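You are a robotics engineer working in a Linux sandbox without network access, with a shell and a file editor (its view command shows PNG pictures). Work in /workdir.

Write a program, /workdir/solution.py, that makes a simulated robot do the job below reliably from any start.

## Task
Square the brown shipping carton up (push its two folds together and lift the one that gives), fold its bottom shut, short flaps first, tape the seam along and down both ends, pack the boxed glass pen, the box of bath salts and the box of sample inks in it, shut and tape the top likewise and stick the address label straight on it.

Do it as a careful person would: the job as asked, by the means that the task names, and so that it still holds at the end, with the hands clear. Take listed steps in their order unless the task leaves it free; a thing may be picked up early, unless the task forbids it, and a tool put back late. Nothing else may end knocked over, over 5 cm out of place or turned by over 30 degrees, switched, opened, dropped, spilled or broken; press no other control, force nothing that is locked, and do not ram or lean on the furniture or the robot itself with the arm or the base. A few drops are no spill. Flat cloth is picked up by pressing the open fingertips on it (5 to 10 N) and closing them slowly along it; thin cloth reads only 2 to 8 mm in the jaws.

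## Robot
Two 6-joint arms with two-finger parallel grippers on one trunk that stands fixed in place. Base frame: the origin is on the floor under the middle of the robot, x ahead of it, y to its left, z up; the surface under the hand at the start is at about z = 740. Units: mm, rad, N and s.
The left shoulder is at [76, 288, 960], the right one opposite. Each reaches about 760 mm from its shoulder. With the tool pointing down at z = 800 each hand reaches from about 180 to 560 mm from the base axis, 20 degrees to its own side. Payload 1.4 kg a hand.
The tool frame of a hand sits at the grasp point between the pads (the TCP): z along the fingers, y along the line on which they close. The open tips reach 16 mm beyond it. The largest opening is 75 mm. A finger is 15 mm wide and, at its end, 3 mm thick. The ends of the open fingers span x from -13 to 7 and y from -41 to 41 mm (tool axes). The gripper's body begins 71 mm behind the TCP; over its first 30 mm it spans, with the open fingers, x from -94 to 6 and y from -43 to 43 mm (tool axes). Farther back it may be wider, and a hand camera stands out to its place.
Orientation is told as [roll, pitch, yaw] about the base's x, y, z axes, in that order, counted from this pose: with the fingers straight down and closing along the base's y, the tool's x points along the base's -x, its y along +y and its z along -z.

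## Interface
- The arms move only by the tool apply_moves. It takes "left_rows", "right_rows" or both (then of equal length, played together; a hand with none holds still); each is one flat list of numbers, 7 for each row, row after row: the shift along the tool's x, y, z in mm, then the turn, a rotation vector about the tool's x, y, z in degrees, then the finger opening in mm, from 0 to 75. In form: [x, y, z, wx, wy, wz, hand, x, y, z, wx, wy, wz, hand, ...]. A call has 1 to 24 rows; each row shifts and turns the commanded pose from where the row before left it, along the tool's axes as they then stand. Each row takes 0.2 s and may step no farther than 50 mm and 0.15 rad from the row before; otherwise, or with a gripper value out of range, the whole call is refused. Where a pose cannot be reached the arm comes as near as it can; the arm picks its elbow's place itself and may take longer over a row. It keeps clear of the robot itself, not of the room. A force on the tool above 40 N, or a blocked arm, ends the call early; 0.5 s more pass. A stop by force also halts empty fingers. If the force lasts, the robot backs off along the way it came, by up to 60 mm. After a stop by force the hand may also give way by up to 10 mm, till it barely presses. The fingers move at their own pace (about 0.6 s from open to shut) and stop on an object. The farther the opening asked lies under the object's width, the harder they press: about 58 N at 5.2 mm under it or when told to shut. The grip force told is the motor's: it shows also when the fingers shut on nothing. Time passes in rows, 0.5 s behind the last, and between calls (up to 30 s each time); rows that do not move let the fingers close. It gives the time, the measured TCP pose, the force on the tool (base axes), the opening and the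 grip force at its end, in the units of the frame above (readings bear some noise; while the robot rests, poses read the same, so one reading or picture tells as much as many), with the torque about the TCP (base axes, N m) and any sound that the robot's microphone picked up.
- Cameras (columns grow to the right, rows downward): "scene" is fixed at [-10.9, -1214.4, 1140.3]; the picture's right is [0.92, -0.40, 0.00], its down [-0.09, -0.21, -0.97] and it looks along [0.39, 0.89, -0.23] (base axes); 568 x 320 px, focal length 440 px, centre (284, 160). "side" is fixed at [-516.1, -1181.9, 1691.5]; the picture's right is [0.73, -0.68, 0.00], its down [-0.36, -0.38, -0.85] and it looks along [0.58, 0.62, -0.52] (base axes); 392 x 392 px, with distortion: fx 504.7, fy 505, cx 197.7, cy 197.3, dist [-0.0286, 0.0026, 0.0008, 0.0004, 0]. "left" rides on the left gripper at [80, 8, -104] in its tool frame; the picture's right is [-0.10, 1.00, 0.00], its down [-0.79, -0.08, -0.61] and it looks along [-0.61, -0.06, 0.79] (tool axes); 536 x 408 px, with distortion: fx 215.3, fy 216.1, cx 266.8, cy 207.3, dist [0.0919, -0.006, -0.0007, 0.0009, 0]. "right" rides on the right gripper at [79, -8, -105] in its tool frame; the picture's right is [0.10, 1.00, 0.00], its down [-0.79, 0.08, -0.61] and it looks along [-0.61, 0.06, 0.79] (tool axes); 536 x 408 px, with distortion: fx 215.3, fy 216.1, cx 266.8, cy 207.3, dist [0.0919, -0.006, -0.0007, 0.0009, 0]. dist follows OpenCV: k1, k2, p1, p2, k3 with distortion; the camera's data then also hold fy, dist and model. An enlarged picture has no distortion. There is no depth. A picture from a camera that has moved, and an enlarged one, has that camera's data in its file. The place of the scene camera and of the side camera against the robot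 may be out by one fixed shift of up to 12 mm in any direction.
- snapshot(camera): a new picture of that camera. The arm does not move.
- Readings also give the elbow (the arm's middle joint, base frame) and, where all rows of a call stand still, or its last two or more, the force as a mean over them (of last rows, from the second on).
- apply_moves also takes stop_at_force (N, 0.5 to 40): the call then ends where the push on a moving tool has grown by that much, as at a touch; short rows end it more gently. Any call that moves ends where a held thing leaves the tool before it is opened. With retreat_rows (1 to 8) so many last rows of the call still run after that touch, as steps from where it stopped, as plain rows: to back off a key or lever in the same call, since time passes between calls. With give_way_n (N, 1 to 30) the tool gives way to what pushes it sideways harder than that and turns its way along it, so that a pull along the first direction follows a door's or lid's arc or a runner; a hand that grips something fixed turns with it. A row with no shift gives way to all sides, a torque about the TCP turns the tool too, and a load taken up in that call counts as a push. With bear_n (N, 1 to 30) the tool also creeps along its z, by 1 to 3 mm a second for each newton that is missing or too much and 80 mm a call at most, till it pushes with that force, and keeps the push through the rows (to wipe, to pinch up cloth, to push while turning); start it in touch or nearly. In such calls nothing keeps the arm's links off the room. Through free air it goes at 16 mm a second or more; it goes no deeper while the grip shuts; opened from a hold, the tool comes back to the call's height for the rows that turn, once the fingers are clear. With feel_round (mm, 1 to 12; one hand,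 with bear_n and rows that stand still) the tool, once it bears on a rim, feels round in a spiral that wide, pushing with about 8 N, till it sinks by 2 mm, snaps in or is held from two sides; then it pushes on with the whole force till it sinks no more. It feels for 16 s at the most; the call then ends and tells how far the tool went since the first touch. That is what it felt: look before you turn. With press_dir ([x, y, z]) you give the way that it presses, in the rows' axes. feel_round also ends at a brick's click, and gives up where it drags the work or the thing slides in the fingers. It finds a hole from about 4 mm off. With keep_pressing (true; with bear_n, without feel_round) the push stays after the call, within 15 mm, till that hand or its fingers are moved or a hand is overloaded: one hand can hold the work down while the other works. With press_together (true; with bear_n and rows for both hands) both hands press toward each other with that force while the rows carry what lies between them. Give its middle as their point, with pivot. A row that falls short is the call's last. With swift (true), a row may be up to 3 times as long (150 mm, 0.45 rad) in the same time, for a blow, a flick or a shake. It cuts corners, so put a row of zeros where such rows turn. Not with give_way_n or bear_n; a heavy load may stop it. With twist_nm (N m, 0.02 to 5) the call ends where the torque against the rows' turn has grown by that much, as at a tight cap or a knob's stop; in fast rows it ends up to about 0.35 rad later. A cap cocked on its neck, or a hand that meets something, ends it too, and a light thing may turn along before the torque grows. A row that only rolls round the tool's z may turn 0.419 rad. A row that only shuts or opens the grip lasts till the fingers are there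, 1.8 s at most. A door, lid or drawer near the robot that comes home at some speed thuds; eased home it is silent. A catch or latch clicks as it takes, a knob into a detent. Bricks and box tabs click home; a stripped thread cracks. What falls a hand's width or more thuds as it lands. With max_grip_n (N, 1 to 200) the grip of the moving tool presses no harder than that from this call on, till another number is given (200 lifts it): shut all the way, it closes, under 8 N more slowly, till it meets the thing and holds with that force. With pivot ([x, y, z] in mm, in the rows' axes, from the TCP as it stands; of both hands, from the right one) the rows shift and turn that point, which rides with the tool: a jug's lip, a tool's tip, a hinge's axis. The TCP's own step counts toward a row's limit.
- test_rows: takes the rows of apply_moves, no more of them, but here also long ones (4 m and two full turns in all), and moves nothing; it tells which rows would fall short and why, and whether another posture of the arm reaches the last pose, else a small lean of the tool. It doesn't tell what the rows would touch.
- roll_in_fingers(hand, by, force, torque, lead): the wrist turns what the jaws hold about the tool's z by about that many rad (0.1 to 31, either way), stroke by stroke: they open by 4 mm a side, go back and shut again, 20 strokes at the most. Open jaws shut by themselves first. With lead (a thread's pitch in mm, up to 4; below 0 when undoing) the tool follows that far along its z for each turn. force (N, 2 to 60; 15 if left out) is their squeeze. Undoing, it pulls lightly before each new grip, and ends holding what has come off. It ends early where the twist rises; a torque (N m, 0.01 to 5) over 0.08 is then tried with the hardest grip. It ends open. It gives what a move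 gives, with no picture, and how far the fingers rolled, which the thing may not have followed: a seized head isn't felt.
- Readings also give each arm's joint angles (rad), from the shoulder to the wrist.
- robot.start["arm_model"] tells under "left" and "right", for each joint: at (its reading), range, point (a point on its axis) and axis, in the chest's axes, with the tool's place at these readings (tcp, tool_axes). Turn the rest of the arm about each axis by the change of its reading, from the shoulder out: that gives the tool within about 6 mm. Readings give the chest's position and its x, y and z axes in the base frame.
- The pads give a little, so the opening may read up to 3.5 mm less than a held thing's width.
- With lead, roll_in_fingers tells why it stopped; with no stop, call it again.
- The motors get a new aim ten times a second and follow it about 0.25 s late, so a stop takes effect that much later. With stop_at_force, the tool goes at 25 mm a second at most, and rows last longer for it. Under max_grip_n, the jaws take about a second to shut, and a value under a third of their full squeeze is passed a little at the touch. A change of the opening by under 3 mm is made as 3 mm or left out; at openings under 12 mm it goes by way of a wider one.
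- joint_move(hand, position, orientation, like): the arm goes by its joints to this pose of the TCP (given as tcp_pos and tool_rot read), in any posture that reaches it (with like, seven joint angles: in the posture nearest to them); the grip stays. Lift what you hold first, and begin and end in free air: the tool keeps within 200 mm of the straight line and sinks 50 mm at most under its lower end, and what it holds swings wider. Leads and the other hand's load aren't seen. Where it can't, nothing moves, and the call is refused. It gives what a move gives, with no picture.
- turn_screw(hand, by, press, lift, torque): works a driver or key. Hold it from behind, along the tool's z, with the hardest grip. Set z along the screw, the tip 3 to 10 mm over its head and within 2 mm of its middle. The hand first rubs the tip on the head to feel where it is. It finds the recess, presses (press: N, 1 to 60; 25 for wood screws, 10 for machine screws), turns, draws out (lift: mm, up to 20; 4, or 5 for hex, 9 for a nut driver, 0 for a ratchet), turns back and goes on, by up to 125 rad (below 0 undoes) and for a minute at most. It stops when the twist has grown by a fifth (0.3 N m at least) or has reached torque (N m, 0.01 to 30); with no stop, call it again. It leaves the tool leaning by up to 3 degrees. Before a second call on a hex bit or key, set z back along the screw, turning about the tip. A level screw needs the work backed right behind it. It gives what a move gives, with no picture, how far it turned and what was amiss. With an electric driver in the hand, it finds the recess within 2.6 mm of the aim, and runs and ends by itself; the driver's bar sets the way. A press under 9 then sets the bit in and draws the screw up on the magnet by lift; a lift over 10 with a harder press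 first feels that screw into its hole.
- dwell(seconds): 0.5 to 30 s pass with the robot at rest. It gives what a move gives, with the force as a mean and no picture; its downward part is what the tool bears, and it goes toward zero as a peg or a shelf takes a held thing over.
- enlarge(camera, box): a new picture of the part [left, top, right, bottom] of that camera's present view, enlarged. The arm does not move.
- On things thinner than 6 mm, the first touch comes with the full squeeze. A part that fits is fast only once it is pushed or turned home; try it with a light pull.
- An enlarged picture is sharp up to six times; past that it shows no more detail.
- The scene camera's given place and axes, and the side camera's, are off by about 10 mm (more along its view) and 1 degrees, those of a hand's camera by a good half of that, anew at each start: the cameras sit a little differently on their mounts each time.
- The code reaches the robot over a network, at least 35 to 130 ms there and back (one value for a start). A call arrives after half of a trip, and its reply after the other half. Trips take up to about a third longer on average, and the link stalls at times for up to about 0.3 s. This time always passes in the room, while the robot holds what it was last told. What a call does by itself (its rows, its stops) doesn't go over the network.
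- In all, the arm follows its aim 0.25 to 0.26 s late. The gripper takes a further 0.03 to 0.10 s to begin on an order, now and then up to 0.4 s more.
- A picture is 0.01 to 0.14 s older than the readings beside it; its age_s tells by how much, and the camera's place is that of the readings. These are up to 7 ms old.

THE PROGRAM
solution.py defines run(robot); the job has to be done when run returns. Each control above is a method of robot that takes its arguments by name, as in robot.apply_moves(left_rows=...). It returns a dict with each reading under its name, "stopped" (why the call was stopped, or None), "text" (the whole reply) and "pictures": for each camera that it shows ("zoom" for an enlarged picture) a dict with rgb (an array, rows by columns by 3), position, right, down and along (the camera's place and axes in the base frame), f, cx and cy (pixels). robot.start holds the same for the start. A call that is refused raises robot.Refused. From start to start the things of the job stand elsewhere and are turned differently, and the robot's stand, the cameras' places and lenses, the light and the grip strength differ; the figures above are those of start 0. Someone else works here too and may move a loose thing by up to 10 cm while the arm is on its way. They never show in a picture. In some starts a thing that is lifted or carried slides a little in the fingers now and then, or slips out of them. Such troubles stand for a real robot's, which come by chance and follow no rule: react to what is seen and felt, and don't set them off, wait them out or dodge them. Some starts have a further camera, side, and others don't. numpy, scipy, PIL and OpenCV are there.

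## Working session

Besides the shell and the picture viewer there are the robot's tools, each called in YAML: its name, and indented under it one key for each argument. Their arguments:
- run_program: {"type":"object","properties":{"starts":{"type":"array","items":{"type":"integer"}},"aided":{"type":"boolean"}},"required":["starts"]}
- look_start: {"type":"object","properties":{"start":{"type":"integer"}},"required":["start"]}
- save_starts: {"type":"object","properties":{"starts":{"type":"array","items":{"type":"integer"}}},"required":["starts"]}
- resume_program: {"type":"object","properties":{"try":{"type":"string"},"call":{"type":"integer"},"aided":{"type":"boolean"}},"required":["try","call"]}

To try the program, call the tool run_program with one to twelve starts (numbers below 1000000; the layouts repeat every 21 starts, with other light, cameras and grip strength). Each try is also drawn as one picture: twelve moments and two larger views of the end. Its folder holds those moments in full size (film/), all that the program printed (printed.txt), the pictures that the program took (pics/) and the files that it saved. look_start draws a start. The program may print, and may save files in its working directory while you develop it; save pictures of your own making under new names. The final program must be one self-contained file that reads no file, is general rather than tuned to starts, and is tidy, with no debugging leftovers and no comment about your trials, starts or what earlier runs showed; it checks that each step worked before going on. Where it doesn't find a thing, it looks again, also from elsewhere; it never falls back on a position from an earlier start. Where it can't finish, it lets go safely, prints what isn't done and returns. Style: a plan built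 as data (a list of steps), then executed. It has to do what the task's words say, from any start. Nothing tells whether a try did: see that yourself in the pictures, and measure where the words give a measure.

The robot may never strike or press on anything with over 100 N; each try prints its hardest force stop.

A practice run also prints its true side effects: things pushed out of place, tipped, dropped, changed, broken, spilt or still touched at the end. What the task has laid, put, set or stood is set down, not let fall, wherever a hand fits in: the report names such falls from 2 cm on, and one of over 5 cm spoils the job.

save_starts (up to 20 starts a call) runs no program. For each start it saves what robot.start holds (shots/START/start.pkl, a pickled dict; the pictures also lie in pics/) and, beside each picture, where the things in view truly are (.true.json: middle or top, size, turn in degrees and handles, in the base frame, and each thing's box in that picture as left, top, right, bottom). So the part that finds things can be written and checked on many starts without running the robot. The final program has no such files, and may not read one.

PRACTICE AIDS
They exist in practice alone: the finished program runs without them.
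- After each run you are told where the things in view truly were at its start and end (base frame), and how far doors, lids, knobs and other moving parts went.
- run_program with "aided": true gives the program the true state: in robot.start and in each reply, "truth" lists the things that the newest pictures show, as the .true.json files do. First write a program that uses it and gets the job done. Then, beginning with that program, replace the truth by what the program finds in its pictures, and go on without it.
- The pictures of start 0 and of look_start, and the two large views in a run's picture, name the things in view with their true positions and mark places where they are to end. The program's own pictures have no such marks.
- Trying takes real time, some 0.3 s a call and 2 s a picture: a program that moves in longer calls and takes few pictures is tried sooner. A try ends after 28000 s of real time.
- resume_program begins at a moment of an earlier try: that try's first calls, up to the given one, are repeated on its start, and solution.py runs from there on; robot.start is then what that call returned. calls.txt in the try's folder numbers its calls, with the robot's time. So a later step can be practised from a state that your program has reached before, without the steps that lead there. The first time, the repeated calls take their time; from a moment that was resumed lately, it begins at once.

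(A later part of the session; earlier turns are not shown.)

```bash
cd /workdir && wc -l src/*.py && ls tools exp dev
```

```text
   236 src/arm.py
   151 src/calib.py
   113 src/cam.py
   122 src/carrying.py
    98 src/carton.py
   147 src/fit.py
   285 src/handling.py
   386 src/job.py
   242 src/kin.py
    96 src/label.py
    61 src/packing.py
   375 src/rig.py
   220 src/sight.py
   123 src/taping.py
    94 src/things.py
  2749 total
dev:
aid.py
harness.py

exp:
base0.py
base1.py
cal.py
common.py
e1.py
e10.py
e11.py
e12.py
e13.py
e14.py
e15.py
e16.py
e17.py
e18.py
e19.py
e2.py
e20.py
e21.py
e22.py
e23.py
e24.py
e25.py
e26.py
e27.py
e28.py
e29.py
e3.py
e30.py
e31.py
e31d.py
e32.py
e33.py
e34.py
e35.py
e36.py
e4.py
e5.py
e6.py
e7.py
e8.py
e9.py
goods.py
h.py
man.py
sq.py
stop2.py
tape.py

tools:
calib1.py
calib2.py
data.py
dr.sh
dry.py
finger.npy
finger.py
lib.py
log.sh
maps.py
mont.py
sites.py
stiff.py
sub.py
tapemap.py
truths.py
```

```bash
cd /workdir && cat src/job.py
```

```text
# ----------------------------------------------------------------------------------------------------------------------
# The job
# ----------------------------------------------------------------------------------------------------------------------

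TAPING_GRASPS = [gun_grasp(True, lean) for lean in (-12, -6, 0)]
GUN_GRASPS = [gun_grasp(False, lean) for lean in (0, 10, 20, 30, 40)] + [gun_grasp(True, lean) for lean in (-24, -12, 0, 12)]
IDEAL_SITES = {SIDE: (410, -200, -5), BOTTOM: (430, -170, 3), TOP: (450, -165, 3)}
SLANTS = (40, 33)                                                 # by how much the carton may be turned for taping
SHIFTS = sorted(np.mgrid[-105:121:15, -90:76:15].reshape(2, -1).T, key=lambda shift: np.hypot(shift[0], 1.3 * shift[1]))
UNSEEN = [Box(pose(), [0, -1100, 0], [1200, 500, TABLE + 80]), Box(pose(), [-300, 420, 0], [1200, 600, 2000]),
          Box(pose([550, 0, TABLE], rot(Y, 22)), [0, -650, 0], [300, 20, 310])]           # kept clear of till the room is known


def shut(carton):
    return carton.folded(WALLS, carton.up, 90)


class Job:
    """For each step, a method that does it and one that tells whether it is done."""

    def __init__(self, robot):
        rig = self.rig = Rig(robot)
        self.calibration, self.sight, self.hands = Calibration(rig), Sight(rig), Handling(rig)
        self.carrying = Carrying(rig, self.sight)
        self.packing, self.taping, self.labelling = Packing(rig, self.carrying), Taping(rig, self.hands), Labelling(rig, self.hands)
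        self.goods = {thing.name: thing for thing in (boxed("pen", "purple", [200, 44, 33], 1.0), boxed("bath salts", "yellow", [100, 55, 40], 2.0),
                                                      boxed("inks", "teal", [80, 52, 45], 1.5))}
        self.gun, self.label = Gun(), Label()
        self.sites, self.slants, self.moved, self.packed, self.label_laid = {}, {}, set(), set(), False
        rig.obstacles["unseen"] = UNSEEN

    def recover(self):
        """Backs the hands off, and sets down what they hold."""
        for arm in self.rig.arms:
            self.rig.withdraw(arm)
        for arm in list(self.carrying.loads):
            self.carrying.put_back(arm)

    def see_carton(self):
        """The carton, looked at anew if it has been touched."""
        hands = self.hands
        if hands.guesses:
            hands.place_carton(self.sight.measure(hands.guesses, hands.bent))
            hands.guesses = []
        return hands.carton

    # Getting to know the place

    def find_mounts(self):
        for arm in self.rig.arms:
            if not arm.mounted and not arm.find_mount(self.rig.look(arm)):
                arm.find_mount(self.sight.scan(arm.name, (250, 600), (-400, 100)))

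    def mounts_found(self):
        return all(arm.mounted for arm in self.rig.arms)

    def calibrate(self):
        rig, calibration = self.rig, self.calibration
        for arm in (rig.right, rig.left):
            calibration.add(rig.look(arm))
        for arm in (rig.right, rig.left):
            rig.park(rig.other(arm))
            for _ in range(14):
                if calibration.count(arm) >= 8:
                    break
                view = calibration.next_view(arm) if calibration.views else None
                if view is None:
                    calibration.add(self.sight.scan(arm.name, (250, 700), (-500, 50)))
                else:
                    rig.travel(arm, view)
                    calibration.add(rig.look(arm))

    def calibrated(self):
        return all(self.calibration.count(arm) >= 7 for arm in self.rig.arms)

    def survey(self):
        sight = self.sight
        pictures = self.calibration.pictures() + [sight.scan(*area) for area in AREAS[:4]]
        carton = lying_carton(self.calibration.carton, 2)
        sight.table = table = find_table(pictures, carton.corners()[:, 0].min())
        self.rig.obstacles["room"] = room_boxes(table, first([find_board(pictures, table)], "the board with the instructions is not found"))
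        for thing in [self.label, self.gun, *self.goods.values()]:
            sight.search(thing, pictures)
        self.hands.place_carton(carton)
        self.calibration.views.clear()
        del self.rig.obstacles["unseen"]

    def surveyed(self):
        return self.hands.carton is not None

    # Making room

    def plan_taping(self, carton, grasps=TAPING_GRASPS):
        for grasp in grasps:
            with self.rig.right.supposing(**load_of(self.gun, grasp), grip=self.gun.width), self.rig.without(self.gun.name):
                strip = self.taping.plan(shut(carton), grasp)
            if strip:
                return strip
        return None

    def plan_closing(self, carton):
        """How to fold the long flaps, where the seam can be taped as well; or None."""
        return self.plan_taping(carton) and self.hands.plan_folding(carton.folded(SHORT_WALLS, carton.up, 90), LONG_WALLS)

    def suits_lying(self, carton):
        """Whether the carton can be squared and stood up from where it lies."""
        hands = self.hands
        return (self.sight.on_table(carton.frame[:3, 3], 70) and hands.plan_bending(carton, raising(2) + overbending(66))
                and self.plan_tumble(carton, BOTTOM))

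    def suits_standing(self, carton, slant, leeway):
        """Whether the carton can be stood at its site and closed there, also if it stands a little nearer or farther."""
        hands, slanted = self.hands, [carton.at([carton.site[0] + off, carton.site[1], slant]) for off in (0, -leeway, leeway)]
        return (self.sight.on_table(carton.frame[:3, 3], 90) and hands.has_room(slanted)
                and hands.plan_tumble(carton.at(carton.site, SIDE), carton) and all(map(self.plan_taping, slanted))
                and hands.plan_push(carton, slanted[0]) and hands.plan_folding(carton, SHORT_WALLS) and self.plan_closing(slanted[0])
                and (carton.up == BOTTOM or self.labelling.plan(shut(slanted[0]), self.label.frame)))

    def choose_sites(self):
        """Chooses where the carton shall lie and stand, as if the gun and the goods were out of the way."""
        empty, trouble = Carton(np.eye(4)), "there is no room to work in"
        with self.rig.without(self.gun.name, *self.goods):
            for up, carton in ((TOP, empty.folded(WALLS, BOTTOM, 90)), (BOTTOM, empty)):
                choices = ((np.add(IDEAL_SITES[up], [*shift, 0]), slant, leeway) for leeway in (12, 0) for shift in SHIFTS for slant in SLANTS)
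                self.sites[up], self.slants[up], _ = first((c for c in choices if self.suits_standing(carton.at(c[0], up), *c[1:])), trouble)
            sites = (np.add(IDEAL_SITES[SIDE], [*shift, yaw]) for shift in SHIFTS for yaw in (0, -10, 10))
            self.sites[SIDE] = first((site for site in sites if self.suits_lying(empty.at(site, SIDE))), trouble)

    def sites_chosen(self):
        return SIDE in self.sites

    def crowding(self, thing, frames):
        """For frames of a thing, by how many mm it reaches into the space that the hands need round the carton."""
        frames, balls, (xs, ys, _) = np.reshape(frames, (-1, 4, 4)), thing.balls(), np.transpose(list(self.sites.values()))
        space = Box(pose(), [-500, ys.min() - 330, 0], [xs.max() + 180, ys.max() + 300, 2000])
        centres = balls[:, :3] @ frames[:, :3, :3].transpose(0, 2, 1) + frames[:, None, :3, 3]
        return np.maximum((balls[:, 3] - space.distance(centres)).max(axis=1), 0)

    def crowding_goods(self):
        return [thing for thing in self.goods.values() if thing.name not in self.moved and self.crowding(thing, thing.frame) > 0]

    def move_goods(self, thing, spots, costs):
        """The left hand takes a box to the best of these spots. Tells whether it can."""
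        choices = np.array([(flipped, lean, roll) for flipped in (0, 1) for lean in range(-40, 41, 10) for roll in (0, -8, 8, -15, 15)])
        grasps, awkward = [box_grasp(thing, *choice) for choice in choices], np.abs(choices) @ [0, 0.05, 0.4]
        return self.carrying.move(self.rig.left, thing, grasps, awkward, spots, costs)

    def clear_goods(self):
        while self.crowding_goods():
            for thing in sorted(self.crowding_goods(), key=lambda thing: -thing.frame[1, 3]):
                spots = np.array([thing.lying(x, y, yaw) for x in range(240, 661, 30) for y in range(100, 431, 25) for yaw in range(0, 360, 30)])
                if self.move_goods(thing, spots, self.crowding(thing, spots) / 3 - spots[:, 1, 3] / 60 + thing.span(spots, X) / 60):
                    self.moved.add(thing.name)
                    break
            else:
                raise Trouble("the goods cannot be moved out of the way")

    def goods_clear(self):
        return not self.crowding_goods()

    def lay_gun_ready(self):
        """Lays the gun out of the way and so that the right hand can take it in the grasp for taping."""
        gun, right = self.gun, self.rig.right
        spots = np.array([gun.lying(x, y, yaw) for x in range(300, 661, 30) for y in range(-800, -439, 30) for yaw in range(0, 360, 12)])
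        costs = self.carrying.rate(right, gun, spots, TAPING_GRASPS).max(axis=1) + self.crowding(gun, spots) / 3
        if not self.carrying.move(right, gun, GUN_GRASPS, 0, spots, costs):
            raise Trouble("the tape gun cannot be laid ready")
        self.moved.add(gun.name)

    def gun_ready(self):
        gun = self.gun
        within_reach = np.isfinite(self.carrying.rate(self.rig.right, gun, gun.frame, TAPING_GRASPS)).all()
        return within_reach and (gun.name in self.moved or not self.crowding(gun, gun.frame))

    def return_gun(self):
        spots = [nudged(self.gun.home, [x, y, yaw]) for x in (0, -12, 12) for y in (0, -12, 12) for yaw in (0, -8, 8)]
        costs = np.array([sum(gap(spot, self.gun.home)) for spot in spots])
        if not self.carrying.move(self.rig.right, self.gun, GUN_GRASPS, 0, spots, costs):
            raise Trouble("the tape gun cannot be put back")

    def gun_returned(self):
        return self.gun.home is None or np.less(gap(self.gun.frame, self.gun.home), (28, 15)).all()

    # Squaring the carton, and turning it

    def slide(self):
        self.hands.expect(self.hands.carton)
        carton = self.see_carton()
        goal = lying_carton(bed_of(carton.copy(corner=90).at(self.sites[SIDE])), carton.corner)
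        self.hands.slide(first([self.hands.plan_slide(carton, goal)], "the hands cannot slide the carton"))

    def slid(self):
        carton = self.see_carton()
        near = np.less(gap(bed_of(carton), bed_of(carton.copy(corner=90).at(self.sites[SIDE]))), (22, 6)).all()
        return near and self.suits_lying(lying_carton(bed_of(carton), 90))

    def bend(self, phases):
        carton = self.see_carton()
        self.hands.bend(first([self.hands.plan_bending(carton, phases(carton.corner))], "the hands cannot reach the carton's folds"))

    def open_up(self):
        if self.see_carton().corner < 8 and not self.slid():
            self.slide()
        self.bend(raising)

    def opened_up(self):
        return self.see_carton().corner > 50

    def square(self):
        self.bend(overbending if self.opened_up() else raising)

    def squared(self):
        return self.see_carton().corner > 85

    def arrange(self, planner, yaw):
        """Pushes the standing carton to its site, turned by a yaw, and gives the planner's plan for it there."""
        for attempt in range(5):
            carton = self.see_carton()
            site = np.r_[self.sites[carton.up][:2], yaw]
            plan = (np.abs(carton.site - site) < np.multiply([20, 20, 7], 1 + attempt / 2)).all() and planner(carton)
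            if plan:
                return plan
            pushes = (self.hands.plan_push(carton, carton.at(site + [*shift, 0])) for shift in SHIFTS[:13])
            self.hands.push(first(pushes, "the hands cannot turn the carton"))
        raise Trouble("the carton does not come to its site")

    def plan_tumble(self, carton, toward):
        up = carton.up + np.sign(toward - carton.up)
        goals = (carton.at(self.sites[toward] + [*shift, 0], up) for shift in SHIFTS[:13])
        return next(filter(None, (self.hands.plan_tumble(carton, goal) for goal in goals)), None)

    def turn_over(self, up):
        """Tumbles the carton by quarter turns till this end of it is uppermost."""
        for _ in range(2):
            carton, planner = self.see_carton(), partial(self.plan_tumble, toward=up)
            if carton.up == SIDE:
                self.hands.tumble(first([planner(carton)], "the hands cannot turn the carton over"))
            elif carton.up != up:
                self.hands.tumble(self.arrange(planner, self.sites[carton.up][2]))

    def turned_over(self, up):
        return self.see_carton().up == up

    # Closing an end

    def lowest(self, walls, end):
        """The angle of the less folded of two flaps."""
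        return min(self.see_carton().flaps[wall, end] for wall in walls)

    def fold_short_flaps(self, end):
        self.hands.fold(self.arrange(partial(self.hands.plan_folding, walls=SHORT_WALLS), self.sites[end][2]))

    def short_flaps_folded(self, end):
        return self.lowest(SHORT_WALLS, end) > 82

    def fold_long_flaps(self, end):
        plan = self.arrange(self.plan_closing, self.slants[end])
        if not self.hands.fold(plan):
            self.fold_short_flaps(end)

    def long_flaps_folded(self, end):
        return self.lowest(LONG_WALLS, end) > 40

    def tape(self, end):
        rig, gun = self.rig, self.gun
        if not self.long_flaps_folded(end):
            self.fold_long_flaps(end)
        if not self.gun_ready():
            self.lay_gun_ready()
        self.carrying.take(rig.right, gun, self.arrange(self.plan_taping, self.slants[end]).grasp)
        for _ in range(2):
            self.carrying.regard(rig.right)
            strip = first([self.plan_taping(self.hands.carton, [gun.grasp])], "the gun cannot be drawn over the carton")
            rig.travel(rig.right, strip.start)
        self.taping.tape(strip, shut(self.hands.carton))
        self.carrying.set_down(rig.right, gun.frame)

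    def taped(self, end):
        return self.lowest(LONG_WALLS, end) > 80 and self.sight.taped(self.hands.carton)

    # Packing and labelling

    def pack(self, name):
        thing, right, carrying = self.goods[name], self.rig.right, self.carrying
        grasps = packing_grasps(thing)
        self.arrange(partial(self.packing.plan, thing=thing, grasp=grasps[0]), self.sites[TOP][2])
        if carrying.rate(right, thing, thing.frame, grasps).min() > 10:
            spots = [thing.lying(x, y, yaw) for x in range(240, 541, 20) for y in range(-40, 181, 20) for yaw in range(0, 360, 15)]
            if not self.move_goods(thing, spots, carrying.rate(right, thing, spots, grasps).min(axis=1)):
                raise Trouble(f"the left hand cannot pass the {name} to the right one")
        carrying.take(right, thing, grasps[carrying.rate(right, thing, thing.frame, grasps).argmin()])
        self.packing.lower(self.hands.carton, thing)
        self.hands.expect(self.hands.carton)
        if self.sight.inside(right, thing, self.hands.carton):
            self.packed.add(name)
        else:
            self.sight.search(thing)

    def is_packed(self, name):
        return name in self.packed

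    def stick_label(self):
        rig, label, labelling = self.rig, self.label, self.labelling
        if not self.label_laid:
            self.arrange(partial(labelling.plan, label=label.frame), self.slants[TOP])
            rig.park(rig.right)
            rig.watch(rig.left, label.marks(label.frame)[0].corners(), (150, 230), (55, 85))
            self.sight.relook(rig.left, label)
            plan = first([labelling.plan(self.hands.carton, label.frame)], "the label cannot be reached")
            labelling.take(plan.take)
            self.label_laid = True
            labelling.lay(plan.lay, plan.pin)
        carton = self.hands.carton
        self.hands.expect(carton)
        labelling.dab(first([labelling.plan_dabbing(carton, seam_of(carton) @ LABEL_SPOT)], "the label cannot be pressed on"))

    def labelled(self):
        if not self.label_laid:
            return False
        spot = seam_of(self.see_carton()) @ LABEL_SPOT
        picture = self.rig.watch(self.rig.right, self.label.marks(spot)[0].corners(), (180, 260), (60, 88))
        frame = found_near(self.label, [picture], spot, 30)
        self.note("label seen", frame is not None and gap(frame, spot))
        return frame is not None and gap(frame, spot)[1] < 10

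    def clear_hands(self):
        for arm in self.rig.arms:
            self.rig.park(arm)

    def hands_clear(self):
        return all(np.abs(arm.q - PARKED[arm.name]).max() < 0.3 for arm in self.rig.arms)


Step = namedtuple("Step", "name do done arguments", defaults=[()])
TRIES = 4


def closing(name, end):
    return [Step(f"fold the short flaps of the {name}", Job.fold_short_flaps, Job.short_flaps_folded, [end]),
            Step(f"fold the long flaps of the {name}", Job.fold_long_flaps, Job.long_flaps_folded, [end]),
            Step(f"tape the {name}", Job.tape, Job.taped, [end])]


TIDYING = [Step("put the tape gun back", Job.return_gun, Job.gun_returned),
           Step("take the hands clear", Job.clear_hands, Job.hands_clear)]
PLAN = [Step("find how the cameras sit on the hands", Job.find_mounts, Job.mounts_found),
        Step("find the carton and calibrate the arms on it", Job.calibrate, Job.calibrated),
        Step("find the table and the things on it", Job.survey, Job.surveyed),
        Step("choose where to work", Job.choose_sites, Job.sites_chosen),
        Step("move the goods out of the way", Job.clear_goods, Job.goods_clear),
        Step("lay the tape gun ready", Job.lay_gun_ready, Job.gun_ready),
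        Step("slide the flat carton to its site", Job.slide, Job.slid),
        Step("push the carton's folds together", Job.open_up, Job.opened_up),
        Step("square the carton", Job.square, Job.squared),
        Step("stand the carton bottom up", Job.turn_over, Job.turned_over, [BOTTOM]),
        *closing("bottom", BOTTOM),
        Step("stand the carton upright", Job.turn_over, Job.turned_over, [TOP]),
        *(Step(f"pack the {name}", Job.pack, Job.is_packed, [name]) for name in SEATS),
        *closing("top", TOP),
        Step("stick the label on", Job.stick_label, Job.labelled)]


def work(job, step):
    """Does a step until its check is passed. Tells whether it was."""
    troubled = False
    for attempt in range(TRIES + 1):
        try:
            if troubled:
                job.recover()
            troubled = False
            if step.done(job, *step.arguments):
                return True
            if attempt < TRIES:
                step.do(job, *step.arguments)
        except Trouble as trouble:
            print(f"{step.name}: {trouble}")
            troubled = True
    return False


def run(robot):
    job, undone = Job(robot), list(PLAN)
    while undone and work(job, undone[0]):
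        undone.pop(0)
    undone += [step for step in TIDYING if not work(job, step)]
    print("Not done: " + "; ".join(step.name for step in undone) if undone else "Done.")
```

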